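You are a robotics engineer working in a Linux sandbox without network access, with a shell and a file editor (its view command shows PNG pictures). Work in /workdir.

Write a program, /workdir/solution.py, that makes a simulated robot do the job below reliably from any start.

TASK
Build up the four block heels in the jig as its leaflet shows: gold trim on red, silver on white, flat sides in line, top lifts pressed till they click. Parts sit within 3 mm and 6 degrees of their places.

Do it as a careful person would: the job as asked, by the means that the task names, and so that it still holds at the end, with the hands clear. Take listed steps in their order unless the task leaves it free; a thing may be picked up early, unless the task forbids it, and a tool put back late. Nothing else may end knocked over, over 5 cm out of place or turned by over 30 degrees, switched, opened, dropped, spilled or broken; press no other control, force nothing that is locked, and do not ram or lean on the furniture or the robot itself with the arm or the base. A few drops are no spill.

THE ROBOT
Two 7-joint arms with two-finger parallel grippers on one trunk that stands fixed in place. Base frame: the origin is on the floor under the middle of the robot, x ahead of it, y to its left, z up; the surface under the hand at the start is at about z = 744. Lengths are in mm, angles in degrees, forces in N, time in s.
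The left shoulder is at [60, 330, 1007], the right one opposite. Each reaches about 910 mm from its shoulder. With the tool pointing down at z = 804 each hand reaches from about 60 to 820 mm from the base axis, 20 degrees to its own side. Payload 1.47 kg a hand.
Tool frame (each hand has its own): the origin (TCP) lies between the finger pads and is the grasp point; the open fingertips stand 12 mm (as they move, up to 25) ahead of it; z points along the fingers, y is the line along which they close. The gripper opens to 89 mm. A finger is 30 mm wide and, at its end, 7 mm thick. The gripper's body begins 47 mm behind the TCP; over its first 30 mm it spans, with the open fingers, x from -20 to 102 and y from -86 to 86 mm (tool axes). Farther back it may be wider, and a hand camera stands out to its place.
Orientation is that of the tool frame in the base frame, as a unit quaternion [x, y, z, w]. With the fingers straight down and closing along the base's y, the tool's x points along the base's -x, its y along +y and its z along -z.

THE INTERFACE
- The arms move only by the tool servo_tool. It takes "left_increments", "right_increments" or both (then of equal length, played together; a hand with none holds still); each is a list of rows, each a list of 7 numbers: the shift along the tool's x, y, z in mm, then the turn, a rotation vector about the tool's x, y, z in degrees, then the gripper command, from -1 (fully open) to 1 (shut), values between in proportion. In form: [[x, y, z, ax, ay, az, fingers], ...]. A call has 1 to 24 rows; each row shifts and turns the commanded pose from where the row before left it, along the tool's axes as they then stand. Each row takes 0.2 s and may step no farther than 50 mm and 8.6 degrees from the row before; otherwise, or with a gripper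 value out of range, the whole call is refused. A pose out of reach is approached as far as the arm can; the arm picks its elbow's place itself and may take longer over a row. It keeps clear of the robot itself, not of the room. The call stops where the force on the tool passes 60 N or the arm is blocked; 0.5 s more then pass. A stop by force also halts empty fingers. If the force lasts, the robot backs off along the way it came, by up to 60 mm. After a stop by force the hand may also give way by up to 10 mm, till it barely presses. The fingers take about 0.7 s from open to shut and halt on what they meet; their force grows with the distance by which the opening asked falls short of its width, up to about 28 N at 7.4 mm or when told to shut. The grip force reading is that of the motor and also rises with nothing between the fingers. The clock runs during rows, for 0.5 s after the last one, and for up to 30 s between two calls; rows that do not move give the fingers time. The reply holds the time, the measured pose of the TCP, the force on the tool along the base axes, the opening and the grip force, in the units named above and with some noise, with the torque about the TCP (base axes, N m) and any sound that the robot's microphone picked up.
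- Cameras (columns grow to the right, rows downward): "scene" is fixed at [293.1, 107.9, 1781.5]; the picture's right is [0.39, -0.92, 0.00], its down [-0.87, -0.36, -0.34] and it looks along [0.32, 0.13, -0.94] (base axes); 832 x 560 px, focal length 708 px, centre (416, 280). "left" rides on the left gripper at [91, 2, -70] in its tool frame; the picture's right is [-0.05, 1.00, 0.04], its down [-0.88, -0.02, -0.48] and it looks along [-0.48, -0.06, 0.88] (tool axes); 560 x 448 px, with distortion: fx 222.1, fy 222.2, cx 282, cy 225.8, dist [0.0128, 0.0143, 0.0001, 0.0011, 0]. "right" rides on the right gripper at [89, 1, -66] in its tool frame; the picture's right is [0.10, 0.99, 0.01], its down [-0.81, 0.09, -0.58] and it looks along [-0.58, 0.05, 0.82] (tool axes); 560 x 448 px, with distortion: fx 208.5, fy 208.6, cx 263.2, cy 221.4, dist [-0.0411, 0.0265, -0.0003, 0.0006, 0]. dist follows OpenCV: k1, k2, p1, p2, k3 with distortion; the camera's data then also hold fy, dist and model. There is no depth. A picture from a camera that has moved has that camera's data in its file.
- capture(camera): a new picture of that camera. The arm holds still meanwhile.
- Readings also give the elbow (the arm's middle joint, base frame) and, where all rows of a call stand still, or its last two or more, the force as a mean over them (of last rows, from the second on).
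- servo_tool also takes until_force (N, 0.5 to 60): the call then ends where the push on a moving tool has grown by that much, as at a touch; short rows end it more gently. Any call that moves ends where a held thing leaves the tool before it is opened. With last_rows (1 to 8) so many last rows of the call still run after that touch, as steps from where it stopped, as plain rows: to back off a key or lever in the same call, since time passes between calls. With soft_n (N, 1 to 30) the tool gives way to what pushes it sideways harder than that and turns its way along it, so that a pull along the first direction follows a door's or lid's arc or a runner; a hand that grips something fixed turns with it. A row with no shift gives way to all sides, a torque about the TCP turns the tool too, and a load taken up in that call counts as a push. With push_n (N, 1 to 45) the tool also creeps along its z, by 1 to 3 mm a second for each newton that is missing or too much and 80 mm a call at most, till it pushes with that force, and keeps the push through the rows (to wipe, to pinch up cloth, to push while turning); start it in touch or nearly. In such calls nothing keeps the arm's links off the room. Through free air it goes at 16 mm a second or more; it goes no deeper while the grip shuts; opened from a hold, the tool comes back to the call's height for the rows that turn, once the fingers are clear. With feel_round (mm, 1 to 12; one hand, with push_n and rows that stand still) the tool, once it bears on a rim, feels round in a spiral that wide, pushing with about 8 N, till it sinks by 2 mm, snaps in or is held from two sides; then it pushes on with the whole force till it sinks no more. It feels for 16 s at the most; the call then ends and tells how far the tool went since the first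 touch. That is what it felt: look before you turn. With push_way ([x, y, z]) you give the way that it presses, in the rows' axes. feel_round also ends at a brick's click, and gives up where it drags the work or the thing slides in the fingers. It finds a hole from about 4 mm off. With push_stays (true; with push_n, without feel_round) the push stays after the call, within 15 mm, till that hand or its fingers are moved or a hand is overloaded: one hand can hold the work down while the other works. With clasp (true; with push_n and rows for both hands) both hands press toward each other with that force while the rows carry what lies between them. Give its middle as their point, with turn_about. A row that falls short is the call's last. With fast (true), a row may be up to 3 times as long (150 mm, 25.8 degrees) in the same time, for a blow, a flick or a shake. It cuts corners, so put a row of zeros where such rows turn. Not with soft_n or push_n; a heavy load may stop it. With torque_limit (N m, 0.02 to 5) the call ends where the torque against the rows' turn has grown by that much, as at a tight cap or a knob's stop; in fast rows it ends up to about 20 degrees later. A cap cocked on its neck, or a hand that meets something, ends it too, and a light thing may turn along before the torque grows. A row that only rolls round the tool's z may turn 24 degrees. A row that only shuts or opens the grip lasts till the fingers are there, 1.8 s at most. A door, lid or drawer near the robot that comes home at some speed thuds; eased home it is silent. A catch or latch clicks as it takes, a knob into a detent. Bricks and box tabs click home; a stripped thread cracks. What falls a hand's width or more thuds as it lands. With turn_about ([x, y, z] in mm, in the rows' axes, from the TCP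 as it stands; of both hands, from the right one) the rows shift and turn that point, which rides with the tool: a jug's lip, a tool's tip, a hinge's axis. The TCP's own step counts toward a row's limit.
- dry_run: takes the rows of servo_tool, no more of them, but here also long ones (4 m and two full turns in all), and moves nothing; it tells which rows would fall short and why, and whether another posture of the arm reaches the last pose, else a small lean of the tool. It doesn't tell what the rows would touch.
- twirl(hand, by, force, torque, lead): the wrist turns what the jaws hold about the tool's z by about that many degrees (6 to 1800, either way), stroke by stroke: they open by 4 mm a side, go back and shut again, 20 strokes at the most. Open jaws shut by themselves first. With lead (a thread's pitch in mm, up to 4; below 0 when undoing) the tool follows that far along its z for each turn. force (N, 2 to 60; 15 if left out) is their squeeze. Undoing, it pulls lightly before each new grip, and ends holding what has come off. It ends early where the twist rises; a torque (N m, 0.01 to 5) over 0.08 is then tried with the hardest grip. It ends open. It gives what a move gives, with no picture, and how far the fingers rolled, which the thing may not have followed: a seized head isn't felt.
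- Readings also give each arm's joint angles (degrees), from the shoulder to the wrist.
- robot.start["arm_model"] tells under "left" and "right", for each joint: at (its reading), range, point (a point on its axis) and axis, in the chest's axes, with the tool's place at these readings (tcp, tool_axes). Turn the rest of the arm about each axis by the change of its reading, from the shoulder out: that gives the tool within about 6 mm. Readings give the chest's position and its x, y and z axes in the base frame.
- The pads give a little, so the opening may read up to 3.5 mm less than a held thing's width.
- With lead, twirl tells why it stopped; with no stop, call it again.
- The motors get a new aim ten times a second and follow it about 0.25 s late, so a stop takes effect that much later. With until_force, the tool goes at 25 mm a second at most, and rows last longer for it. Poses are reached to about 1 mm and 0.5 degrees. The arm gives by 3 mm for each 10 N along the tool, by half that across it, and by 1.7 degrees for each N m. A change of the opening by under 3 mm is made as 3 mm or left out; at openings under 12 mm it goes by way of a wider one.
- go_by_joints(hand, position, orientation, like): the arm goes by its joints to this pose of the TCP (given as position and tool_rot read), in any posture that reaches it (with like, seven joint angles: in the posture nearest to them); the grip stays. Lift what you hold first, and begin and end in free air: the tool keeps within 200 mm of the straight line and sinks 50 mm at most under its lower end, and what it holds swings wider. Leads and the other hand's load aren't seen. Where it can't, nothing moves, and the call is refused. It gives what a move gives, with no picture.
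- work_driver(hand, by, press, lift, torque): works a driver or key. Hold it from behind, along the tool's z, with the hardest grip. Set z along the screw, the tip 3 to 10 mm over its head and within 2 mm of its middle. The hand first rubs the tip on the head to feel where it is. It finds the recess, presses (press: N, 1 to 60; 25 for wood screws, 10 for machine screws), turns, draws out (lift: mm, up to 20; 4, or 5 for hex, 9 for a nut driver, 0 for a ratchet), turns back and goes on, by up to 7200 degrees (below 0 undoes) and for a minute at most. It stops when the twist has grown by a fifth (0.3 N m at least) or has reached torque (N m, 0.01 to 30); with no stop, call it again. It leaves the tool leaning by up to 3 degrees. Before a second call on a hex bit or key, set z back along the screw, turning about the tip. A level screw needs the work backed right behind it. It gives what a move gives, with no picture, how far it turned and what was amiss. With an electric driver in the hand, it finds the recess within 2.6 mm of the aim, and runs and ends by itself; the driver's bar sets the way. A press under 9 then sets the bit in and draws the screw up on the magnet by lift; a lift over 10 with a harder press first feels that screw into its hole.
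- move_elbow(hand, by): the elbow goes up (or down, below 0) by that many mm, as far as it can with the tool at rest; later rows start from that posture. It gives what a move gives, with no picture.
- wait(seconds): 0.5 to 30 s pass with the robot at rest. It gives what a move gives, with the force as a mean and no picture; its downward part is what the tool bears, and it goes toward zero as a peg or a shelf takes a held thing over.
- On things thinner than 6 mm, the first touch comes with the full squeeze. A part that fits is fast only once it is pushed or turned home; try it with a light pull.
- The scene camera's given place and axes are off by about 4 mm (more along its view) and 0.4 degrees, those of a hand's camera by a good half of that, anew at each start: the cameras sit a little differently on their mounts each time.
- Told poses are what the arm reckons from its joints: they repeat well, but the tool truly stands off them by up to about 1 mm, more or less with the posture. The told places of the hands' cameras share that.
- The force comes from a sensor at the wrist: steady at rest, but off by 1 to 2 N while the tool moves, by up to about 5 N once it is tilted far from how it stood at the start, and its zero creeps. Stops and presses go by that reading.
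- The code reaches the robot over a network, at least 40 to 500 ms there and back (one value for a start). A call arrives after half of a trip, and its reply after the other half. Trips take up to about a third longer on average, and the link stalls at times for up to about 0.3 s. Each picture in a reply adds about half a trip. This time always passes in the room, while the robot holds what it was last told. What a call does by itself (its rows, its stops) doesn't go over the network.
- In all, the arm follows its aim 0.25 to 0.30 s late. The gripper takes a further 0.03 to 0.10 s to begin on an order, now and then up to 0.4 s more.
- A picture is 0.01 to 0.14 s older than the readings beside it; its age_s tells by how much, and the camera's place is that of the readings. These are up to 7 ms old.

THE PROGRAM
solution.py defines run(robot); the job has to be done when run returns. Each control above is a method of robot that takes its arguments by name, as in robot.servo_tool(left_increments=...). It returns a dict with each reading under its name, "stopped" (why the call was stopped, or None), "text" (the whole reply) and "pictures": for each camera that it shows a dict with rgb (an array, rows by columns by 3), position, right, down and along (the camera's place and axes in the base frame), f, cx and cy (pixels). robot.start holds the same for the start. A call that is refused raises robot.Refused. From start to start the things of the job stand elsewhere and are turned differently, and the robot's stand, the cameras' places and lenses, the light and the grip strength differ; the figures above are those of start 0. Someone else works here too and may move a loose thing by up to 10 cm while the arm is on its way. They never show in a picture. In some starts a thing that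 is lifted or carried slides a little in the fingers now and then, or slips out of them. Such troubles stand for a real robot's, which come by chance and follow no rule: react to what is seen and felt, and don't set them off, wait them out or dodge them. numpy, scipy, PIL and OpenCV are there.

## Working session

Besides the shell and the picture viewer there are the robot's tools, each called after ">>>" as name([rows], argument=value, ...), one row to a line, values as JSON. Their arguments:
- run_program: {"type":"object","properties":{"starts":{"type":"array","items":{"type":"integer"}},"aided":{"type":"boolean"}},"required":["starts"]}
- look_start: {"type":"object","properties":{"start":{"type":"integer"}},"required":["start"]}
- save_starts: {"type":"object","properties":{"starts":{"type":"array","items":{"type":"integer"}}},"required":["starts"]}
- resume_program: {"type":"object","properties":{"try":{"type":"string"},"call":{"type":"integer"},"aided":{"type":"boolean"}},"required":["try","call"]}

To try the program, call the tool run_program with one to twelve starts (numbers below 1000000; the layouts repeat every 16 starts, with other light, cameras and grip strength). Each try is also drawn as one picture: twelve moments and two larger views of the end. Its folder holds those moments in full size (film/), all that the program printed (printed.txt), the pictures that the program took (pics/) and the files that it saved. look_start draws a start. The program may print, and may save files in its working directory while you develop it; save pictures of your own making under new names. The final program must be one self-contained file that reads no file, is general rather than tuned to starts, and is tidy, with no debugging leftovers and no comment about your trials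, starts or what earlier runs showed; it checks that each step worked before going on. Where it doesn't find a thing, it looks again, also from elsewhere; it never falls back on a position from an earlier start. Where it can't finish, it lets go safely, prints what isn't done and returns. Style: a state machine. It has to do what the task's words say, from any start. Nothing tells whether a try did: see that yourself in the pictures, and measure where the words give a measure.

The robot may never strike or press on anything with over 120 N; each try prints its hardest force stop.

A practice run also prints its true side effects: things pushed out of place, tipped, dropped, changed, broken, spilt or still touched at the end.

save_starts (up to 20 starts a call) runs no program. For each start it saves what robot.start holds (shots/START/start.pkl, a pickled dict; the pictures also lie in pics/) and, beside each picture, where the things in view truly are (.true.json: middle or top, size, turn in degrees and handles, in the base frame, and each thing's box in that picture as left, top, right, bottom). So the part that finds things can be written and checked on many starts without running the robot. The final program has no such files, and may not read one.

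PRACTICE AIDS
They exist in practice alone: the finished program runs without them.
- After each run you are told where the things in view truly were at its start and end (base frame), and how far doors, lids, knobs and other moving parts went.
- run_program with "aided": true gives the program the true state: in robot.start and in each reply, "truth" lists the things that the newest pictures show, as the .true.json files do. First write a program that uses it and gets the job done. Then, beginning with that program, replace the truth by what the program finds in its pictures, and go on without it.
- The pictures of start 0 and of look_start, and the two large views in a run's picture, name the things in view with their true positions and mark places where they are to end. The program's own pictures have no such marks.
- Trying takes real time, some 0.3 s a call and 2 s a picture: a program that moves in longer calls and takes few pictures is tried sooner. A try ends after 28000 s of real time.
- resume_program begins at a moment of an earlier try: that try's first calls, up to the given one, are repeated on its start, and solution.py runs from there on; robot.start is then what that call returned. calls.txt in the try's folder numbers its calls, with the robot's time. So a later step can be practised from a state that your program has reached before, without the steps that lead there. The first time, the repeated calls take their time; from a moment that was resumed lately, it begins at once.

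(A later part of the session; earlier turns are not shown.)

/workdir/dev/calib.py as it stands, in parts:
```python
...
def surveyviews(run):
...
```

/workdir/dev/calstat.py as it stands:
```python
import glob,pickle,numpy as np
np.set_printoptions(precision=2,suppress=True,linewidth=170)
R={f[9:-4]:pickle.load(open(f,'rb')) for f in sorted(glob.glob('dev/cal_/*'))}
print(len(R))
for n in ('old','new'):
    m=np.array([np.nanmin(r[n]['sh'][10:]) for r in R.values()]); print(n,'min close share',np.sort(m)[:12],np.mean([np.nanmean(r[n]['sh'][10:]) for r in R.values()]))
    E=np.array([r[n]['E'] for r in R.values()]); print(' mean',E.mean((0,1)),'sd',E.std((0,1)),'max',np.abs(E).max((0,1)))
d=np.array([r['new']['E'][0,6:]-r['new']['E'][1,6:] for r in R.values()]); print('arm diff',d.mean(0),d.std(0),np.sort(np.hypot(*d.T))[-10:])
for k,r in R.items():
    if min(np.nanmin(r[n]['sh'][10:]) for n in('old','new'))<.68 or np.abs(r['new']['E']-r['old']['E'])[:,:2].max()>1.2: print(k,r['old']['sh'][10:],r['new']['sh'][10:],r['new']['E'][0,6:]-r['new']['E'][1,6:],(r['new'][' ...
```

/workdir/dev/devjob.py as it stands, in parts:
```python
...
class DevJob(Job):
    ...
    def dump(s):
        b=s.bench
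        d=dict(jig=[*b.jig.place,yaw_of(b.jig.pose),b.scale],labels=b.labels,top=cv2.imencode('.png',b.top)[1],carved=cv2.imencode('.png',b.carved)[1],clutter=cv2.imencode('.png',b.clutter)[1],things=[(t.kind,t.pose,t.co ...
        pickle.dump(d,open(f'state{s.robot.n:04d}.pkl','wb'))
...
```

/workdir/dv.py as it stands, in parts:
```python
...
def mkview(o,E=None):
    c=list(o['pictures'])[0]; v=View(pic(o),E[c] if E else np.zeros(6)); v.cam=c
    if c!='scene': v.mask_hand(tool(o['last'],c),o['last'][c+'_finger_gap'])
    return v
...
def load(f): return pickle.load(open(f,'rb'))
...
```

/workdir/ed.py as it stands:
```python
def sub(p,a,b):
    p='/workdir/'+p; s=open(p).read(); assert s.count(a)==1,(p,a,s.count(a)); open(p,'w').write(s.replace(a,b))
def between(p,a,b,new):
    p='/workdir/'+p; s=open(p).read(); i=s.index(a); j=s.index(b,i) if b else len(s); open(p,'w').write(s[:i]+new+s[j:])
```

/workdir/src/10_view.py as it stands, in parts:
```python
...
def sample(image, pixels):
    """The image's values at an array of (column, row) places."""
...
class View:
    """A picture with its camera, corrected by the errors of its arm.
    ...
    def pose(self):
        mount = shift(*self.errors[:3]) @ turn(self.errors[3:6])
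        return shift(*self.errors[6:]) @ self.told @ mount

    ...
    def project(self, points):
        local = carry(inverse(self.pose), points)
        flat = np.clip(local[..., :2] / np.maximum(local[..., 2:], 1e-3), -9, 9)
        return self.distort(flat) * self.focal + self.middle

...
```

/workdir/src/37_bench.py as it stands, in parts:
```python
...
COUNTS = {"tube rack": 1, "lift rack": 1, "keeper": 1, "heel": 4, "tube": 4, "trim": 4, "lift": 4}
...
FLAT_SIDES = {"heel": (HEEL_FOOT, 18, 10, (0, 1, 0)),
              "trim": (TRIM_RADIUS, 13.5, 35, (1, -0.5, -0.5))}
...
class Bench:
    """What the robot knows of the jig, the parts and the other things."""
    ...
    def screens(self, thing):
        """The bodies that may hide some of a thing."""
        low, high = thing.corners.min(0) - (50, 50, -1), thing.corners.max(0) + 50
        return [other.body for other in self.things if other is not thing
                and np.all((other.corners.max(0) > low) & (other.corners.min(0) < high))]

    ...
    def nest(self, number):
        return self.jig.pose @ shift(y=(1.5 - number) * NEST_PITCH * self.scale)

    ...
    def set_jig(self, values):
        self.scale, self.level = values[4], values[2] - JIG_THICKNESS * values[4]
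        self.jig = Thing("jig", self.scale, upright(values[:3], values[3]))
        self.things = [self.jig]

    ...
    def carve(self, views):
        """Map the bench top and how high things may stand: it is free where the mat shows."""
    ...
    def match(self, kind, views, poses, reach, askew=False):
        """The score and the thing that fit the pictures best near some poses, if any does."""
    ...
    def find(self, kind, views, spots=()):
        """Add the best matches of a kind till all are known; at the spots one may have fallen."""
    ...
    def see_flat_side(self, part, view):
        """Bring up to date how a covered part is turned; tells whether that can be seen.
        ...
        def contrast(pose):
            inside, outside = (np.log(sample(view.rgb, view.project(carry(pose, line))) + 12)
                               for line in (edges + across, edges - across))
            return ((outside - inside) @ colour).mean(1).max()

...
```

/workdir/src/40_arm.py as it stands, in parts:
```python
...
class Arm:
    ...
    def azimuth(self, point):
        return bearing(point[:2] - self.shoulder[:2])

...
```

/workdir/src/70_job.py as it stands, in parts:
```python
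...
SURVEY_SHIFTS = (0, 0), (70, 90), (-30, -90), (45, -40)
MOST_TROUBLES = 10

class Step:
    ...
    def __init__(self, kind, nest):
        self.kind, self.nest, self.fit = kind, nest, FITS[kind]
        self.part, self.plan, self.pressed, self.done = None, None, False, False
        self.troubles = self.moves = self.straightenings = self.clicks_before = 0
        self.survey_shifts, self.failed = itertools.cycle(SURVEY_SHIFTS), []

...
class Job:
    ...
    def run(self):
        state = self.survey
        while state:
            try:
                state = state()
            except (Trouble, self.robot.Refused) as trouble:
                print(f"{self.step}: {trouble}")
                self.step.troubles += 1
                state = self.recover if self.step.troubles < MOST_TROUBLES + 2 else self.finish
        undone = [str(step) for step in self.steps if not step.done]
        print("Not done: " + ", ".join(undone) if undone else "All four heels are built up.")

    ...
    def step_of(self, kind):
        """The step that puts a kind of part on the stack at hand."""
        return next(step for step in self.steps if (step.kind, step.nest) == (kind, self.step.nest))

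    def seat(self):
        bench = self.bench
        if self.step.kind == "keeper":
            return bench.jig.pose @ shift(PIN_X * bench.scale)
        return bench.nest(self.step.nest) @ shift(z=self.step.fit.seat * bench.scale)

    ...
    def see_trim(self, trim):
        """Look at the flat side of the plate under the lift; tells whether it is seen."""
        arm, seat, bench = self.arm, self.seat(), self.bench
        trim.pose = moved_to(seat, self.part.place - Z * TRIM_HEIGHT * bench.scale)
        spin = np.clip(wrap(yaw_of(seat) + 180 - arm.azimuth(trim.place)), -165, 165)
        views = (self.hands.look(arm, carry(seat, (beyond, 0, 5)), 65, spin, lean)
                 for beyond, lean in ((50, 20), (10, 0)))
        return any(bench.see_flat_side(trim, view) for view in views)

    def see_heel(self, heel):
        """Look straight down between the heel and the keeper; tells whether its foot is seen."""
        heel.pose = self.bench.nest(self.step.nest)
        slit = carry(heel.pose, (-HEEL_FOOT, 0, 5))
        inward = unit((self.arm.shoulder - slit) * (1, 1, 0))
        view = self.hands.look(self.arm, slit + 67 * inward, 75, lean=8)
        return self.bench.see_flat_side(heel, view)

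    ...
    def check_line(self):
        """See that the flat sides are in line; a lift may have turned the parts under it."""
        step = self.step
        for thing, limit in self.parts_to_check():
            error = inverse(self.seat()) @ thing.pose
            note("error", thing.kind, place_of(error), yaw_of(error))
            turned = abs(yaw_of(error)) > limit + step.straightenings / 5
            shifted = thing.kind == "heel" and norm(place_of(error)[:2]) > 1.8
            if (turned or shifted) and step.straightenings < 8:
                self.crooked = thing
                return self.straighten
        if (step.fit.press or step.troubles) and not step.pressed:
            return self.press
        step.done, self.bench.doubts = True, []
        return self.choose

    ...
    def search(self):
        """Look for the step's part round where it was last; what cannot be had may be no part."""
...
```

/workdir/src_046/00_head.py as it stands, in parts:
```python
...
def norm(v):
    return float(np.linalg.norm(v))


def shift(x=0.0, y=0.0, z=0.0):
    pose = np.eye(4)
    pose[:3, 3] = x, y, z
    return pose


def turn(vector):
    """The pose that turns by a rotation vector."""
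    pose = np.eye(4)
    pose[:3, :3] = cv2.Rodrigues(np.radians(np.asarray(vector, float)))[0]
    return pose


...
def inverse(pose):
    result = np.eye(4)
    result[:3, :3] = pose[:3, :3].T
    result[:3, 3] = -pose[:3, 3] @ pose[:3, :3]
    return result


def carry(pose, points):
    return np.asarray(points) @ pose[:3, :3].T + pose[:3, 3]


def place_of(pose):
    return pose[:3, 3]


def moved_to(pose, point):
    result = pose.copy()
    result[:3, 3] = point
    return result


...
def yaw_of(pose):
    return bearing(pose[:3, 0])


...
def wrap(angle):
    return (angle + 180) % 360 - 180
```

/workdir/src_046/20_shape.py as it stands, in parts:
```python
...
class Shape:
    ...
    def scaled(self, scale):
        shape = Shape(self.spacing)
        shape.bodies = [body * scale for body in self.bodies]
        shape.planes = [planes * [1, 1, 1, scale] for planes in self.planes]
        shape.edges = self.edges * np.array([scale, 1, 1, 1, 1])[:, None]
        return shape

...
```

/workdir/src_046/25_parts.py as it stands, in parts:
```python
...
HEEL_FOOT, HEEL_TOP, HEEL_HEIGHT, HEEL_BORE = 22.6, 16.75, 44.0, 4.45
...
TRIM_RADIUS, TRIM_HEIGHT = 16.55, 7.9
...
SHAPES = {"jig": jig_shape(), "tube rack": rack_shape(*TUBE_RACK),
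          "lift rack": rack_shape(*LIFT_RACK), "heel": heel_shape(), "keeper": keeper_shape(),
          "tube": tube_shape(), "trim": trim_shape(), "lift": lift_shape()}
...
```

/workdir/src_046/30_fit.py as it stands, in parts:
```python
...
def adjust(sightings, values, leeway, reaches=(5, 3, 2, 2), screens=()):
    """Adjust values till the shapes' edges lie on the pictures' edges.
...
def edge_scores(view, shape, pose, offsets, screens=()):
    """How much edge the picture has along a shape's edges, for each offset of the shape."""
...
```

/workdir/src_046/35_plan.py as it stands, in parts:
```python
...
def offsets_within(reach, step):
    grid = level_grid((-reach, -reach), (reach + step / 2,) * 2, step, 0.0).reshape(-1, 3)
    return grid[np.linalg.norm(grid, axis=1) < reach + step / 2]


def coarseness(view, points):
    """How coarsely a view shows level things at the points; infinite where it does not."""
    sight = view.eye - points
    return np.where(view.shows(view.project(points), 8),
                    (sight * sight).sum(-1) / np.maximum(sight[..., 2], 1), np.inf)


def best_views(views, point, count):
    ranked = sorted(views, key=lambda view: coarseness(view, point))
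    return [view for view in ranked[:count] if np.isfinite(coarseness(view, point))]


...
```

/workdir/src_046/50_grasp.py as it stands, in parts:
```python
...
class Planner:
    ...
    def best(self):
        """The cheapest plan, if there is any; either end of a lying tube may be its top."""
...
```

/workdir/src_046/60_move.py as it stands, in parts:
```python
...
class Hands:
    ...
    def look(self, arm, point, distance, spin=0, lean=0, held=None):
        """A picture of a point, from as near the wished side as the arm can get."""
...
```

```bash
cd /workdir; cat > dev/side.py <<'E'
from dev.calib import *
def sideviews(run,b):
    out=[]
    caps=sorted(glob.glob(f'runs/{run}/cap*lift?-check_line.pkl'))
    fs=caps or sorted(glob.glob(f'runs/{run}/pics/*.json'),key=lambda f:int(os.path.basename(f).split('_')[0]))[60:]
    for f in fs:
        d=pic(load(f)) if caps else json.load(open(f))
        for k in range(4):
            e=carry(inverse(b.nest(k)@shift(z=HEEL_HEIGHT*b.scale)),np.array(d['position']))
            if -100<e[0]<-50 and abs(e[1])<34 and 100<e[2]<135 and np.dot(d['down'],b.jig.pose[:3,0])>.5 and d['along'][2]<-.93: out.append((f,k))
    return out
def getview(f,E):
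    if f.endswith('pkl'): o=load(f); v=mkview(o,dict(zip(('left','right'),E))); v.raw=pic(o)['rgb']; return v
    d=json.load(open(f)); d['rgb']=np.array(Image.open(f[:-4]+'png').convert('RGB')); v=View(d,E[int('right' in f)]); v.raw=d['rgb']; return v
def table(b,pose,view,band):
    flat, half, most, colour = FLAT_SIDES['trim']; offs=np.arange(-band, band+.1, 0.125); yaws=np.arange(-most, most, 0.5)
    edges = b.scale * np.linspace((-flat, -half, 0), (-flat, half, 0), 28) + offs[:, None, None] * X
    across = 1.2 * X * norm(view.eye - place_of(pose)) / view.focal[0]; T=[]
    for y in yaws:
        p=pose@turn(Z*y); i,o=(np.log(sample(view.rgb, view.project(carry(p, line))) + 12) for line in (edges + across, edges - across)); T.append(((o-i)@colour).mean(1))
    T=np.array(T); a,c=np.unravel_index(T.argmax(),T.shape); return yaws[a],offs[c],T.max()
if __name__=='__main__':
    rows=[]
    for cf in sorted(glob.glob('dev/cal_/03[89]*')+glob.glob('dev/cal_/04*')):
        run=cf[9:-4]; r=load(cf); b=Bench(); b.set_jig(r['new']['J'])
        for f,k in sideviews(run,b):
            v=getview(f,r['new']['E']); seat=b.nest(k)@shift(z=HEEL_HEIGHT*b.scale); top=seat@shift(z=TRIM_HEIGHT*b.scale)
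            sc,lift=search([v],SHAPES['lift'].scaled(b.scale),[top@turn(Z*y) for y in range(-18,19,3)],offsets_within(7,.5))[0]
            off=place_of(inverse(top)@lift)
            rows.append((f,k,sc,*off[:2],*table(b,seat,v,3.5),*table(b,seat@shift(*off),v,3.5)))
    pickle.dump(rows,open('dev/side.pkl','wb'))
    A=np.array([r[2:] for r in rows]); print(len(A))
    print(np.percentile(A,[0,2,50,98,100],axis=0))
    for r in rows:
        if abs(r[5]-r[8])>1 or r[10]<.12 or abs(r[9])>2: print(r[0][5:],r[1],np.array(r[2:]))
E
python3 -m dev.side
```

```text
0Traceback (most recent call last):
  File "<frozen runpy>", line 203, in _run_module_as_main
  File "<frozen runpy>", line 88, in _run_code
  File "/workdir/dev/side.py", line 33, in <module>
    print(np.percentile(A,[0,2,50,98,100],axis=0))
          ~~~~~~~~~~~~~^^^^^^^^^^^^^^^^^^^^^^^^^^
    return _quantile_unchecked(
        a, q, axis, out, overwrite_input, method, keepdims, weights)
    return _ureduce(a,
                    func=_quantile_ureduce_func,
    ...<5 lines>...
                    overwrite_input=overwrite_input,
                    method=method)
    r = func(a, **kwargs)
    result = _quantile(arr,
                       quantiles=q,
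    ...<2 lines>...
                       out=out,
                       weights=wgt)
    slices_having_nans = np.isnan(arr[-1, ...])
                                  ~~~^^^^^^^^^
IndexError: index -1 is out of bounds for axis 0 with size 0
```

```bash
cd /workdir && cat runs/046_start141/pics/691_left.json | tr -d ' \n' | cut -c1-300; sed -i "s/ and d\['along'\]\[2\]<-.93//; s/b.jig.pose\[:3,0\])>.5/b.jig.pose[:3,0])>.3/" dev/side.py; python3 -m dev.side 2>&1 | tail -40
```

```text
{"position":[561.5,130.4,911.5],"right":[0.0958,0.9951,-0.0249],"down":[0.664,-0.0453,0.7464],"along":[0.7416,-0.088,-0.6651],"f":253.5,"cx":268.0,"cy":226.6,"fy":253.8,"dist":[-0.0314,0.0117,-0.0024,0.0005,0],"model":"radial","age_s":0.027}
219
[[  0.39  -2.45  -2.09 -25.    -2.5    0.16 -25.    -1.62   0.16]
 [  0.5   -1.98  -1.49 -18.82  -2.25   0.16 -18.82  -1.12   0.16]
 [  0.6    0.04   0.     0.     0.25   0.34   0.     0.12   0.34]
 [  0.67   1.09   1.11   3.5    1.38   0.52   3.5    0.95   0.52]
 [  0.7    1.52   1.52   8.     1.5    0.59   8.5    1.12   0.58]]
039_start131/pics/494_left.json 0 [ 0.59 -0.03 -0.5  -0.5  -0.12  0.37  1.    0.    0.36]
046_start141/pics/707_left.json 1 [ 0.6   0.9   1.09 -6.5   1.12  0.35 -5.    0.38  0.34]
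```

```bash
cd /workdir && cat > t.py <<'E'
from ed import *
j='src/70_job.py'
between(j,'        arm, seat, bench = self.arm, self.seat(), self.bench\n        trim.pose','    def see_heel','''        arm, lift, seat = self.arm, self.part, self.seat()
        place = lift.place - Z * TRIM_HEIGHT * self.bench.scale
        spin = np.clip(wrap(yaw_of(seat) + 180 - arm.azimuth(place)), -165, 165)
        for beyond, lean in ((50, 20), (10, 0)):
            view = self.hands.look(arm, carry(seat, (beyond, 0, 5)), 65, spin, lean)
            _, from_here = search([view], lift.shape, [lift.pose], offsets_within(7, 0.5))[0]
            trim.pose = moved_to(seat, place + place_of(from_here - lift.pose))
            if self.bench.see_flat_side(trim, view):
                trim.pose = moved_to(trim.pose, place)
                return True
        return False

''')
sub(j,'''        self.part, self.plan, self.pressed, self.done = None, None, False, False
''','''        self.part = self.plan = None
        self.pressed = self.in_line = self.done = False
''')
sub(j,'''self.steps if not step.done]
        print(''','''self.steps if not (step.done and step.in_line)]
        print(''')
sub(j,'''            turned = abs(yaw_of(error)) > limit''','''            self.step_of(thing.kind).in_line = abs(yaw_of(error)) <= max(limit, MOST_TWIST)
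            turned = abs(yaw_of(error)) > limit''')
sub(j,'MOST_TROUBLES = 10','MOST_TROUBLES, MOST_STRAIGHTENINGS, MOST_TWIST = 10, 8, 6')
sub(j,'step.straightenings < 8','step.straightenings < MOST_STRAIGHTENINGS')
E
python3 t.py; for s in 123 124 125 126 127 130; do awk '/STATE lift . check_line/{on=1;next} /STATE/{on=0} on && /seen heel/{printf "%s ",$5}' runs/045_start$s/log.txt; done; echo
cat > dev/findall.py <<'E'
from dev.calib import *
dv.SURE_SCORE=0.2; dv.SURE_SHARE=0.52
os.makedirs('dev/find_',exist_ok=True)
for cf in sorted(glob.glob('dev/cal_/*'))[::-1][int(sys.argv[1])::2]:
    run=cf[9:-4]; of=f'dev/find_/{run}.pkl'
    if os.path.exists(of): continue
    r=load(cf)['new']; vs,E=surveyviews(run); E[0][:],E[1][:]=r['E']; b=Bench(); b.set_jig(r['J']); b.carve(vs); match=b.match; ms=[]
    def spy(*a,**k):
        m=match(*a,**k)
        if not m: return m
        t=m[1]; bv=best_views(vs,t.place,5); sc=b.screens(t)
        sh=adjust(lambda x:[(v,*t.body) for v in bv],[0],[1],(2,),sc)[1]
        ms.append(dict(kind=t.kind,pose=t.pose,colour=t.colour,score=m[0],sh=sh,sc=np.array([edge_scores(v,*t.body,np.zeros((1,3)),sc)[0] for v in bv]),co=np.array([coarseness(v,t.place) for v in bv])))
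        return m if m[0]>0.34 and np.nanmean(sh)>.63 else None
    b.match=spy
    for kind in COUNTS: b.find(kind,vs)
    pickle.dump(dict(ms=ms,things=[(t.kind,t.pose,t.colour) for t in b.things[1:]]),open(of,'wb')); del b.match
E
for k in 0 1; do OMP_NUM_THREADS=1 nohup python3 -m dev.findall $k > /tmp/fa$k.log 2>&1 & done; sleep 560; ls dev/find_ | wc -l; cat /tmp/fa?.log
```

```text
0.94 1.14 0.57 0.58 0.96 0.91 0.23 0.31 1.19 1.26 0.72 0.59 1.13 1.22 0.52 0.56 0.78 0.80 0.81 0.26 0.26 0.90 0.78 0.42 0.51 
20
```

```bash
cd /workdir && python3 -c "
from ed import *
sub('src/37_bench.py','if contrast(pose) < 0.05:','if contrast(pose) < 0.1:')"; cat src/50_grasp.py; sleep 500; ls dev/find_ | wc -l
```

```text
# ---------------------------------------------------------- choosing grasps

CARRYING, TIPPING, SEATING = range(3)
LEANS = (0, 8, -8, 16, -16, 25, -25, LIFT_TILT, -LIFT_TILT)
CORNER_HOLDS = (*((0, aside) for aside in (0, 11, -11, 12.5, -12.5)),
                (15, -6.5), (-15, 6.5), (15, -23), (-15, 23), (30, -2), (-30, 2),
                *itertools.product((45, 55, 62), (-1, 3, 7)))
GRIP_POINTS = {"heel": [(-2, 0, 24)], "keeper": [(0, y, 12) for y in (0, 105, -105)],
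               "tube": [(0, 0, TUBE_LENGTH - 6)], "trim": [(0, 0, 4)], "lift": [(0, 0, 4)]}
RELAY_COST, DEAD_END_COST = 6, 40


@dataclasses.dataclass
class Grasp:
    """The tool's pose in a part's frame, the part's width there, and what the hold is good for."""

    tool: np.ndarray
    width: float
    opening: float
    cost: float
    good_for: int = SEATING
    on_floor: bool = False


@dataclasses.dataclass
class Plan:
    """An arm takes a part so and brings it to a goal, which is its seat if the plan is final."""

    arm: Arm
    grasp: Grasp
    goal: np.ndarray
    final: bool
    cost: float


def pinch(point, yaw, lean, width, inset=7.0):
    """The tool's pose with the edge of its fingertips through a point.

    When the tool leans, the point lies inset from the fingertips' lower corner.
    """
    aside = np.sign(lean) * (FINGER_HALF_WIDTH - inset)
    return upright(point, yaw) @ turn(-Y * lean) @ shift(aside, 0, tip_reach(width)) @ TOOL_DOWN


def usual_grasps(kind, scale):
    """The ways of holding a part from its upper side."""
    if kind == "tube":
        width, top = 2 * TUBE_RADIUS * scale, TUBE_LENGTH * scale
        return [Grasp(pinch(Z * (top - 13 + abs(lean) / 9), yaw, lean, width, 13), width, 21,
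                      abs(lean) / 20) for yaw in range(0, 360, 20) for lean in LEANS[:8]]
    if kind == "keeper":
        width, thickness = KEEPER_WIDTH * scale, (KEEPER_HEIGHT - KEEPER_FEET) * scale
        grasps = []
        for yaw, gap, spare in itertools.product((90, -90), (0, 1, -1), (12, 6)):
            spot, cost = shift(y=gap * NEST_PITCH * scale), 1.5 * abs(gap) + 4 / spare
            grasps += [Grasp(spot @ shift(z=5 + abs(roll) / 6) @ turn(Y * roll)
                             @ pinch((0, 0, 0), yaw, 0, width), width, width + spare,
                             cost + abs(roll) / 4, CARRYING if roll else SEATING)
                       for roll in (0, 6, -6, 12, -12, 18, -18)]
            grasps += [Grasp(spot @ shift(z=KEEPER_HEIGHT * scale - thickness / 2) @ turn(Y * roll)
                             @ pinch((0, 0, 0), yaw, 0, thickness), thickness, thickness + spare,
                             cost, TIPPING) for roll in (90, -90)]
        return grasps
    width = 2 * scale * {"heel": 19.0, "trim": TRIM_RADIUS, "lift": 16.2}[kind]
    grasps = []
    for yaw, lean, spare in itertools.product((0, 90, 180, 270), LEANS, (14, 7)):
        height = {"heel": 26 * scale, "trim": 1.8 + abs(lean) / 8.5, "lift": 1.8}[kind]
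        if kind != "trim" or height < 5:
            grasps.append(Grasp(pinch(Z * height, yaw, lean, width), width, width + spare,
                                abs(lean) / (10 if kind == "trim" else 25) + 4 / spare))
        if kind == "lift":
            grasps.append(Grasp(pinch(Z * 4.5, yaw, lean, width, 3), width, width + spare,
                                abs(lean) / 25 + 4 / spare + 2))
    return grasps


def bite(points):
    """How wide a part is between the pads, and how likely it is to slip from them.

    The points lie all over its edges, in the tool's axes and from its fingertips.
    """
    depths = np.minimum(FINGER_HALF_WIDTH - np.abs(points[:, 0]), -points[:, 2])
    held, near = points[depths > 1.5], points[depths > -4]
    if len(held) < 4 or np.ptp(near[:, 1]) > np.ptp(held[:, 1]) + 2.5:
        return 0.0, math.inf
    width = np.ptp(held[:, 1])
    one, other = (held[np.abs(held[:, 1] - end) < 0.5, ::2]
                  for end in (held[:, 1].min(), held[:, 1].max()))
    slant = np.linalg.norm(one[:, None] - other, axis=2).min() / max(width, 1)
    return width, np.ptp(near[:, 1]) - width + 8 * slant if slant < 0.55 else math.inf


def makeshift_grasps(part, scale):
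    """The ways of taking a part as it lies, mostly between the fingertips' corners."""
    axes = part.pose[:3, :3]
    outline = np.vstack([part.corners, carry(part.pose, part.shape.edges[:, 0])])
    heading = bearing(axes[:, 2]) if 15 < tilt_of(part.pose) < 165 else yaw_of(part.pose)
    grasps = []
    for point, yaw, (lean, aside) in itertools.product(GRIP_POINTS[part.kind], range(0, 360, 10),
                                                       CORNER_HOLDS):
        frame = upright(carry(part.pose, scale * np.array(point)), heading + yaw)
        local = carry(inverse(frame), outline)
        low, high = local.min(0), local.max(0)
        tips = aside, (low[1] + high[1]) / 2, max(low[2] + 1.2, -14 if part.kind == "lift" else -8)
        width, risk = bite(carry(inverse(pinch(tips, 0, lean, 0, 0)), local) - Z * tip_reach(0))
        closing = np.abs(frame[:3, 1] @ axes)[:2]
        square = (norm(closing) if tilt_of(part.pose) > 60 else closing.max()) > 0.98
        if not (math.isfinite(risk) and high[1] - low[1] < width + 7 < 77):
            continue
        good_for = SEATING if part.kind == "tube" and lean > 50 else TIPPING
        grasps += [Grasp(inverse(part.pose) @ frame @ pinch(tips, 0, lean, width, 0), width,
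                         width + spare, 3 + risk + abs(lean) / 25 + (abs(aside) > 10) + 4 / spare,
                         good_for if square else CARRYING, on_floor=tips[2] < low[2] + 2)
                   for spare in (14, 7)]
    return grasps


def strain(arm, tool, gaps, relief, least=1):
    """How awkward a pose of the tool is; infinite where it is out of reach or has no room."""
    if not (arm.reaches(tool, 5) and arm.reaches(shift(z=60) @ tool, 8)):
        return math.inf
    room = min(relief.room(arm.bulk(tool, gap)) for gap in gaps)
    if room < least:
        return math.inf
    joints, stretch = arm.posture(tool)
    return (4 / max(room, 0.5) + (180 - tilt_of(tool)) / 40 + (joints[6] / 170) ** 2
            + (joints[4] / 80) ** 2 + (joints[5] < 14) + 12 / stretch + 1.5 * max(14 - stretch, 0))


class Planner:
    """Finds the next move of one part: into its seat, or to where it is easier to take.

    A toppled part is tipped up by a quarter turn at a time; only a tube needs no tipping.
    Poses of the tool like those that have failed to get the part are shunned.
    """

    def __init__(self, bench, arms, part, seat, failed):
        self.bench, self.arms, self.part, self.seat, self.failed = bench, arms, part, seat, failed
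        self.relief = bench.relief(without=part)
        self.toppled = tilt_of(part.pose) > 60 and part.kind != "tube"

    def lying_cost(self, arm, grasp, pose, least=1):
        tool = pose @ grasp.tool
        failures = sum(norm(place_of(tool - other)) < 30 and norm((tool - other)[:3, :3]) < 0.5
                       for other in self.failed)
        return grasp.cost + 6 * failures + strain(arm, tool, (grasp.opening, grasp.width),
                                                  self.relief, least)

    def clears_bench(self, arm, grasp, pose):
        return arm.bulk(pose @ grasp.tool, grasp.width)[:, 2].min() > self.bench.level

    def seating(self, arm, grasp):
        """The cost and the pose of the easiest way round in which the part can be seated."""
        step = {"tube": 30, "keeper": 180}.get(self.part.kind, 360)
        above = shift(z={"keeper": 45, "tube": 15, "lift": 8}.get(self.part.kind, 1))
        seats = [self.seat @ turn(Z * yaw) for yaw in range(0, 360, step)]
        costs = [1.5 * strain(arm, above @ seat @ grasp.tool, [grasp.width + 8], self.relief)
                 if grasp.good_for == SEATING else math.inf for seat in seats]
        return min(costs), seats[np.argmin(costs)]

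    def tipping(self, arm, grasp):
        """The cost and the pose of the easiest place at which the part can be set down tipped."""
        least, best = math.inf, None
        for cost, pose in self.tipped_stopovers if grasp.good_for >= TIPPING else ():
            if cost + 1 > least or not self.clears_bench(arm, grasp, pose):
                break
            cost += strain(arm, pose @ grasp.tool, [grasp.opening], self.relief, 3)
            if cost < least:
                least, best = cost, pose
        return least, best

    def tipped_stopovers(self):
        """Where the part could rest on its next face toward upright."""
        kind, pose, tilt = self.part.kind, self.part.pose, tilt_of(self.part.pose)
        side, up = {"heel": (HEEL_SIDE_TILT, 0), "keeper": (90, 41)}.get(kind, (87, LIFT_TILT))
        if tilt > 170:
            return self.stopovers(turn(-Y * side))[:600]
        hinge = unit(np.cross(pose[:3, 2], Z))
        return self.stopovers(turn(hinge * (tilt - (side if tilt > 112 else up))) @ pose)[:600]

    def stopovers(self, attitude):
        """The costs and the poses in which the part could lie so on the mat, the handiest first."""
        if self.part.kind == "lift" and tilt_of(attitude) < 15:
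            attitude = turn(-Y * LIFT_TILT)
        rest = self.part.shape.grounded(attitude)
        spots = level_grid(BENCH_LOW, BENCH_HIGH, 15, self.bench.level).reshape(-1, 3)
        spots = spots[grown(self.bench.top, -60)[cells_of(spots)] > 0]
        detours = (np.linalg.norm(spots - self.part.place, axis=1) / 250
                   + np.linalg.norm(spots - place_of(self.seat), axis=1) / 170)
        outline = carry(rest, self.part.shape.edges[::3, 0]) * [1, 1, 0] + 3 * Z
        found = []
        for yaw in range(0, 360, 10 if self.part.kind == "keeper" else 30):
            rooms = self.relief.room(spots[:, None] + carry(turn(Z * yaw), outline))
            found += [(detour + 30 / room, spot, yaw)
                      for spot, detour, room in zip(spots, detours, rooms) if room >= 12]
        found.sort(key=lambda item: item[0])
        return [(cost, upright(spot, yaw) @ rest)
                for cost, spot, yaw in found[:400] + found[400::7]]

    def resting_place(self, arm, grasp):
        """Where the arm can lay the part down as it holds it."""
        poses = (pose for _, pose in self.stopovers(self.part.pose)
                 if math.isfinite(self.lying_cost(arm, grasp, pose, 5)))
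        return next(poses, self.part.pose)

    def best(self):
        """The cheapest plan, if there is any; either end of a lying tube may be its top."""
        part, plan = self.part, self.cheapest()
        if part.kind == "tube" and tilt_of(part.pose) > 60:
            pose = part.pose
            part.pose = pose @ shift(z=TUBE_LENGTH * self.bench.scale) @ turn(X * 180)
            plan, part.pose = min((plan, pose), (self.cheapest(), part.pose),
                                  key=lambda way: way[0].cost)
        return plan if math.isfinite(plan.cost) else None

    def cheapest(self):
        part, scale = self.part, self.bench.scale
        holds = list(itertools.product(
            self.arms, usual_grasps(part.kind, scale) + makeshift_grasps(part, scale)))
        picks = np.array([self.lying_cost(*hold, part.pose) for hold in holds])
        ending = self.tipping if self.toppled else self.seating
        endings, goals = zip(*(ending(*hold) for hold in holds))
        k = np.argmin(picks + endings)
        plan = Plan(*holds[k], goals[k], not self.toppled, picks[k] + endings[k])

        stopovers = self.stopovers(part.pose)[:1500]
        seconds = sorted((ending + grasp.cost, k)
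                         for k, (ending, (arm, grasp)) in enumerate(zip(endings, holds))
                         for _, pose in stopovers[:1]
                         if math.isfinite(ending) and self.clears_bench(arm, grasp, pose))
        for cost, pose in stopovers:
            if cost + RELAY_COST + picks.min() + min(*endings, DEAD_END_COST) >= plan.cost:
                break
            onward = min([DEAD_END_COST] + [self.lying_cost(*holds[k], pose, 3) + endings[k]
                                            for _, k in seconds[:8]])
            for k in np.argsort(picks)[:4]:
                total = cost + picks[k] + self.lying_cost(*holds[k], pose) + onward
                if total < plan.cost:
                    plan = Plan(*holds[k], pose, False, total)
        note("cost", round(plan.cost, 1))
        return plan

    def shove(self):
        """An arm and the poses of its shut fingers that swing an end of the keeper off the jig."""
        pose, half = self.part.pose, KEEPER_LENGTH / 2 * self.bench.scale
        side = np.sign((self.part.place - self.bench.jig.place) @ pose[:3, 0])
        least, best = math.inf, None
        for arm, end, yaw, push in itertools.product(self.arms, (1, -1), (0, 180), (32, 24, 16)):
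            stops = [pose @ pinch((side * out, end * (half + off), 3), yaw, 0, 0)
                     for out, off in ((9, 13), (9, 4), (9 + push, 4 - push))]
            swing = turn(-Z * side * end * math.degrees(push / half / 2))
            swung = pose @ shift(y=-end * (half + push + 3)) @ swing @ shift(0, end * half, 3)
            cost = sum(strain(arm, stop, [0], self.relief) for stop in stops) + 100 / push
            if cost < least and self.relief.room(carry(swung, self.part.shape.edges[:, 0])) >= 0:
                least, best = cost, (arm, stops)
        return best
38
```

```bash
sleep 570; ls /workdir/dev/find_ | wc -l
```

```text
61
```

```bash
cd /workdir; for i in $(seq 56); do pgrep -f dev.findall >/dev/null || break; sleep 10; done; ls dev/find_ | wc -l; cat > dev/findstat.py <<'E'
import glob,pickle,json,collections,numpy as np
np.set_printoptions(precision=2,suppress=True,linewidth=190)
D={f[10:-4]:pickle.load(open(f,'rb')) for f in sorted(glob.glob('dev/find_/*'))}
K={}
for run in sorted(glob.glob('runs/02[4-7]*')+glob.glob('runs/03[35]*')+glob.glob('runs/045*')+glob.glob('runs/021*')):
    fs=sorted(glob.glob(run+'/state*.pkl'))
    if fs:
        t=pickle.load(open(fs[0],'rb'))['things']
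        K.setdefault(int(run.split('start')[1])%16,[]).append(t)
rows=[]
for run,d in D.items():
    Ts=K[int(run.split('start')[1])%16]; best={}
    for m in d['ms']:
        if m['kind'] not in('heel','trim','lift','keeper'): continue
        n=[any(k==m['kind'] and np.linalg.norm((p-m['pose'])[:2,3])<22 for k,p,c in T) for T in Ts]
        m['true']=any(n); m['run']=run
        key=next((q for q in best if q[0]==m['kind'] and np.hypot(q[1]-m['pose'][0,3],q[2]-m['pose'][1,3])<25),(m['kind'],*m['pose'][:2,3]))
        if key not in best or best[key]['score']<m['score']: best[key]=m
    rows+=best.values()
    c=collections.Counter(k for k,p,_ in d['things']); miss={k:c[k] for k,n in dict(heel=4,trim=4,lift=4,tube=4,keeper=1).items() if c[k]!=n}
    if miss: print(run,miss)
def ev(m,mode):
    co=m['co']
    w={'all':np.ones(len(co)),'cut2':1.*((co<2*co[0])|(np.arange(len(co))<2)),'cut1.8b':1.*(co<=1.8*co[1]),'inv':1/co}[mode]
    ok=np.isfinite(m['sh']); return (w@m['sc'])/w.sum(),(w[ok]@m['sh'][ok])/w[ok].sum()
for mode in('all','cut2','cut1.8b','inv'):
    for kind in('heel','trim','lift'):
        T=np.array([ev(m,mode) for m in rows if m['kind']==kind and m['true']]); F=np.array([ev(m,mode) for m in rows if m['kind']==kind and not m['true']]+[(0,0)])
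        print(mode,kind,len(T),'T',np.sort(T[:,0])[:5],np.sort(T[:,1])[:4],'F',len(F),np.sort(F[:,0])[-5:],np.sort(F[:,1])[-4:])
for m in rows:
    s,h=ev(m,'all')
    if (m['true'] and (s<.37 or h<.66)) or (not m['true'] and s>.31 and h>.6): print(m['run'][9:],m['true'],m['kind'],m['pose'][:2,3].round(),m['colour'],m['sc'],m['sh'],m['co'].round())
E
python3 -m dev.findstat
```

```text
78
033_start56 {'trim': 3}
035_start107 {'trim': 3}
035_start62 {'lift': 3}
038_start110 {'lift': 3}
038_start113 {'lift': 3}
046_start141 {'trim': 3}
046_start143 {'trim': 3}
all heel 312 T [0.38 0.42 0.42 0.42 0.43] [0.72 0.75 0.76 0.77] F 13 [0.28 0.29 0.29 0.37 0.38] [0.57 0.57 0.59 0.61]Traceback (most recent call last):
  File "<frozen runpy>", line 203, in _run_module_as_main
  File "<frozen runpy>", line 88, in _run_code
  File "/workdir/dev/findstat.py", line 28, in <module>
    T=np.array([ev(m,mode) for m in rows if m['kind']==kind and m['true']]); F=np.array([ev(m,mode) for m in rows if m['kind']==kind and not m['true']]+[(0,0)])
                                                                                         ~~^^^^^^^^
  File "/workdir/dev/findstat.py", line 24, in ev
    w={'all':np.ones(len(co)),'cut2':1.*((co<2*co[0])|(np.arange(len(co))<2)),'cut1.8b':1.*(co<=1.8*co[1]),'inv':1/co}[mode]
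                                                                                                    ~~^^^
IndexError: index 1 is out of bounds for axis 0 with size 1
```

```bash
cd /workdir; sed -i 's/1.8\*co\[1\]/1.8*co[:2].max()/' dev/findstat.py; python3 -m dev.findstat | tail -n +8 | cut -c1-190
```

```text
all heel 312 T [0.38 0.42 0.42 0.42 0.43] [0.72 0.75 0.76 0.77] F 13 [0.28 0.29 0.29 0.37 0.38] [0.57 0.57 0.59 0.61]
all trim 309 T [0.33 0.34 0.35 0.36 0.37] [0.69 0.69 0.7  0.71] F 43 [0.27 0.28 0.28 0.33 0.34] [0.62 0.63 0.63 0.75]
all lift 310 T [0.35 0.4  0.4  0.4  0.41] [0.53 0.67 0.76 0.78] F 350 [0.35 0.35 0.36 0.36 0.36] [0.76 0.76 0.78 0.8 ]
cut2 heel 312 T [0.38 0.42 0.42 0.42 0.43] [0.75 0.76 0.77 0.77] F 13 [0.26 0.27 0.28 0.37 0.38] [0.56 0.57 0.57 0.61]
cut2 trim 309 T [0.35 0.35 0.38 0.38 0.4 ] [0.7  0.71 0.71 0.72] F 43 [0.28 0.28 0.28 0.31 0.34] [0.6  0.63 0.63 0.75]
cut2 lift 310 T [0.35 0.4  0.41 0.41 0.41] [0.53 0.68 0.75 0.76] F 350 [0.35 0.35 0.36 0.36 0.36] [0.73 0.74 0.76 0.8 ]
cut1.8b heel 312 T [0.38 0.42 0.42 0.42 0.43] [0.75 0.76 0.77 0.77] F 13 [0.27 0.29 0.3  0.37 0.38] [0.56 0.59 0.6  0.61]
cut1.8b trim 309 T [0.37 0.38 0.39 0.4  0.4 ] [0.69 0.7  0.71 0.73] F 43 [0.28 0.28 0.28 0.31 0.34] [0.6  0.63 0.63 0.75]
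cut1.8b lift 310 T [0.35 0.4  0.4  0.41 0.41] [0.53 0.68 0.76 0.78] F 350 [0.35 0.36 0.36 0.36 0.37] [0.73 0.74 0.76 0.8 ]
inv heel 312 T [0.39 0.42 0.43 0.43 0.43] [0.75 0.75 0.77 0.77] F 13 [0.28 0.28 0.32 0.34 0.34] [0.54 0.56 0.59 0.59]
inv trim 309 T [0.37 0.39 0.39 0.4  0.4 ] [0.7  0.71 0.72 0.72] F 43 [0.27 0.28 0.3  0.33 0.34] [0.58 0.6  0.6  0.75]
inv lift 310 T [0.35 0.4  0.4  0.4  0.41] [0.52 0.66 0.76 0.77] F 350 [0.35 0.35 0.35 0.35 0.36] [0.73 0.74 0.74 0.77]
19 False keeper [668. 140.] None [0.39 0.53 0.34 0.33 0.48] [0.56 0.79 0.5  0.53 0.72] [212. 257. 261. 278. 290.]
24 False lift [670. 675.] None [0.39 0.31 0.38 0.29 0.36] [0.74 0.73 0.67 0.57 0.7 ] [ 404.  516.  596.  708. 1086.]
21 False keeper [724.  51.] None [0.32 0.35 0.35 0.36 0.41] [0.58 0.6  0.58 0.61 0.66] [207. 289. 318. 322. 324.]
22 True trim [302. 269.] silver [0.48 0.36 0.43 0.43 0.08] [0.86 0.9  0.88 0.86 0.3 ] [478. 492. 754. 794. 903.]
22 False lift [609. 883.] None [0.37 0.27] [0.69 0.54] [ 578. 1036.]
28 False keeper [705. 198.] None [0.48 0.41 0.38 0.32 0.36] [0.65 0.63 0.61 0.61 0.6 ] [229. 257. 287. 392. 400.]
33 False keeper [663. 425.] None [0.53 0.49 0.41 0.32 0.32] [0.82 0.73 0.65 0.34 0.57] [250. 280. 329. 400. 452.]
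42 False keeper [680. 200.] None [0.39 0.44 0.34 0.31 0.52] [0.62 0.67 0.53 0.5  0.73] [225. 243. 288. 355. 379.]
45 False keeper [739. 236.] None [0.51 0.37 0.38 0.3  0.34] [0.78 0.64 0.54 0.56 0.5 ] [242. 270. 319. 404. 410.]
54 False lift [608. 884.] None [0.39 0.36 0.2 ] [0.76 0.7  0.42] [ 587. 1048. 1058.]
54 False lift [695. 672.] None [0.34 0.24 0.38 0.37] [0.55 0.66 0.79 0.73] [ 404.  549.  593. 1065.]
55 False keeper [ 717. -161.] None [0.53 0.52 0.38 0.36 0.33] [0.72 0.79 0.56 0.54 0.48] [252. 258. 311. 415. 423.]
56 False lift [670. 675.] None [0.37 0.35 0.37 0.39 0.3 ] [0.76 0.73 0.67 0.76 0.86] [ 395.  510.  594. 1094. 4188.]
58 False keeper [680. 201.] None [0.34 0.44 0.31 0.31 0.5 ] [0.44 0.69 0.57 0.59 0.82] [230. 257. 285. 359. 377.]
59 False keeper [655. 248.] None [0.47 0.36 0.35 0.42 0.46] [0.77 0.55 0.53 0.62 0.71] [228. 265. 271. 412. 414.]
102 False lift [695. 671.] None [0.35 0.2  0.38] [0.52 0.64 0.69] [405. 552. 588.]
103 False keeper [ 718. -165.] None [0.54 0.47 0.36 0.33 0.35] [0.72 0.7  0.52 0.51 0.55] [249. 259. 311. 418. 429.]
103 False lift [548. 857.] None [0.36 0.28] [0.83 0.61] [532. 602.]
106 False keeper [660. -32.] None [0.46 0.31 0.37 0.47 0.31] [0.64 0.52 0.54 0.79 0.52] [217. 268. 276. 332. 378.]
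109 False keeper [739. 234.] None [0.37 0.54 0.37 0.3  0.34] [0.61 0.73 0.6  0.56 0.59] [284. 300. 306. 402. 456.]
109 False lift [851. 596.] None [0.25 0.37 0.32] [0.56 0.75 0.75] [ 411.  509. 2065.]
101 False lift [782. 665.] None [0.28 0.25 0.54] [0.57 0.5  0.86] [ 391.  573. 2566.]
107 False keeper [655. 251.] None [0.47 0.36 0.36 0.39 0.51] [0.73 0.57 0.53 0.58 0.82] [243. 258. 265. 398. 398.]
108 False keeper [705. 199.] None [0.52 0.35 0.35 0.35 0.32] [0.72 0.62 0.57 0.59 0.57] [268. 286. 287. 397. 410.]
108 False keeper [723. -47.] None [0.33 0.34 0.47 0.38 0.49] [0.48 0.52 0.75 0.53 0.82] [271. 293. 296. 397. 403.]
108 False lift [537. 840.] None [0.44 0.19 0.39 0.29] [0.86 0.28 0.67 0.61] [507. 594. 915. 996.]
62 False keeper [677. 356.] None [0.54 0.57 0.44 0.33 0.33] [0.81 0.83 0.64 0.48 0.58] [257. 278. 342. 396. 476.]
62 False keeper [646. 116.] None [0.28 0.43 0.54 0.32 0.47] [0.51 0.65 0.75 0.54 0.74] [222. 240. 267. 269. 272.]
63 False lift [555. 839.] None [0.35] [0.71] [572.]
65 False keeper [663. 425.] None [0.54 0.51 0.47 0.3  0.34] [0.81 0.73 0.67 0.33 0.61] [249. 274. 320. 401. 463.]
110 False keeper [677. 354.] None [0.54 0.57 0.45 0.31 0.36] [0.83 0.82 0.63 0.5  0.57] [257. 286. 352. 398. 475.]
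111 True trim [ 645. -402.] silver [0.56 0.47 0.31 0.3  0.07] [0.72 0.87 0.74 0.78 0.52] [ 429.  506.  752.  913. 1738.]
111 False lift [795. 656.] None [0.33 0.3  0.32 0.45] [0.55 0.69 0.77 0.74] [ 386.  562. 1043. 2554.]
112 False heel [764. 824.] red [0.31 0.44] [0.57 0.65] [ 477. 1986.]
113 False keeper [663. 426.] None [0.51 0.48 0.42 0.31 0.34] [0.82 0.75 0.67 0.51 0.59] [243. 282. 329. 401. 456.]
113 False keeper [659. 163.] None [0.38 0.39 0.33 0.51 0.53] [0.46 0.39 0.56 0.82 0.82] [221. 247. 257. 264. 294.]
113 True lift [584. 444.] None [0.34 0.37 0.35 0.42 0.27] [0.47 0.52 0.6  0.55 0.48] [306. 343. 429. 445. 450.]
117 False keeper [725.  56.] None [0.35 0.36 0.34 0.37 0.44] [0.55 0.58 0.61 0.67 0.65] [209. 294. 315. 324. 330.]
118 False keeper [669. 212.] None [0.57 0.5  0.45 0.33 0.36] [0.81 0.73 0.69 0.34 0.54] [235. 319. 339. 416. 473.]
118 True trim [302. 269.] silver [ 0.56  0.39  0.47 -0.01  0.38] [0.84 0.87 0.94 0.21 0.76] [480. 495. 761. 921. 998.]
119 False keeper [ 718. -162.] None [0.51 0.38 0.32 0.31 0.34] [0.77 0.61 0.53 0.53 0.57] [254. 259. 312. 417. 429.]
121 False keeper [657. -90.] None [0.31 0.51 0.33 0.32 0.54] [0.56 0.76 0.5  0.54 0.68] [223. 239. 273. 332. 338.]
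128 False lift [715. 877.] None [0.27 0.44] [0.66 0.93] [ 526. 2348.]
129 False keeper [663. 431.] None [0.57 0.46 0.42 0.33 0.32] [0.81 0.68 0.62 0.34 0.58] [253. 286. 337. 401. 461.]
129 False lift [754. 865.] None [0.33] [0.74] [512.]
131 False keeper [ 734. -118.] None [0.5  0.47 0.34 0.33 0.33] [0.75 0.76 0.51 0.54 0.54] [364. 377. 394. 492. 566.]
133 False keeper [725.  48.] None [0.41 0.37 0.34 0.38 0.39] [0.62 0.6  0.56 0.63 0.61] [209. 292. 316. 321. 329.]
123 False keeper [654. 248.] None [0.5  0.37 0.33 0.44 0.53] [0.75 0.58 0.48 0.53 0.78] [234. 262. 269. 405. 412.]
124 False keeper [705. 199.] None [0.48 0.4  0.35 0.32 0.36] [0.76 0.62 0.6  0.52 0.6 ] [224. 265. 296. 390. 397.]
125 False lift [851. 596.] None [0.3  0.38 0.36 0.23] [0.49 0.77 0.8  0.61] [ 410.  509.  912. 2132.]
126 False keeper [676. 352.] None [0.5  0.49 0.44 0.31 0.35] [0.8  0.83 0.73 0.53 0.56] [257. 285. 309. 399. 464.]
127 False lift [629. 892.] None [0.33 0.38] [0.59 0.71] [ 580. 1047.]
127 False lift [534. 505.] None [0.31 0.27 0.34 0.36 0.29] [0.75 0.36 0.62 0.85 0.58] [432. 451. 523. 542. 711.]
130 False keeper [760.  45.] None [0.44 0.55 0.36 0.34 0.5 ] [0.52 0.84 0.59 0.38 0.77] [232. 268. 309. 392. 395.]
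136 False lift [669. 675.] None [0.36 0.32 0.32 0.32 0.23] [0.75 0.68 0.71 0.79 0.66] [ 395.  509.  599. 1098. 2177.]
136 False lift [593. 901.] None [0.24 0.4  0.29] [0.53 0.9  0.91] [ 621. 1111. 6668.]
139 False keeper [655. 254.] None [0.44 0.36 0.34 0.39 0.5 ] [0.72 0.57 0.56 0.51 0.67] [245. 254. 262. 397. 424.]
140 False keeper [706. 195.] None [0.47 0.41 0.37 0.36 0.32] [0.71 0.65 0.63 0.6  0.58] [224. 258. 285. 398. 399.]
141 False keeper [738. 235.] None [0.41 0.54 0.4  0.35 0.38] [0.6  0.75 0.63 0.55 0.57] [286. 307. 309. 410. 468.]
142 False keeper [677. 355.] None [0.52 0.46 0.4  0.3  0.37] [0.83 0.74 0.61 0.54 0.6 ] [254. 284. 347. 398. 486.]
143 True trim [ 644. -402.] silver [0.48 0.36 0.16] [0.7  0.76 0.62] [ 429.  502. 1726.]
143 False trim [797. 655.] gold [0.37 0.25 0.38] [0.48 0.51 0.88] [ 394.  564. 2481.]
144 False trim [767. 842.] gold [0.34] [0.75] [495.]
145 False keeper [663. 425.] None [0.52 0.51 0.43 0.31 0.32] [0.83 0.77 0.68 0.55 0.61] [244. 276. 327. 400. 456.]
```

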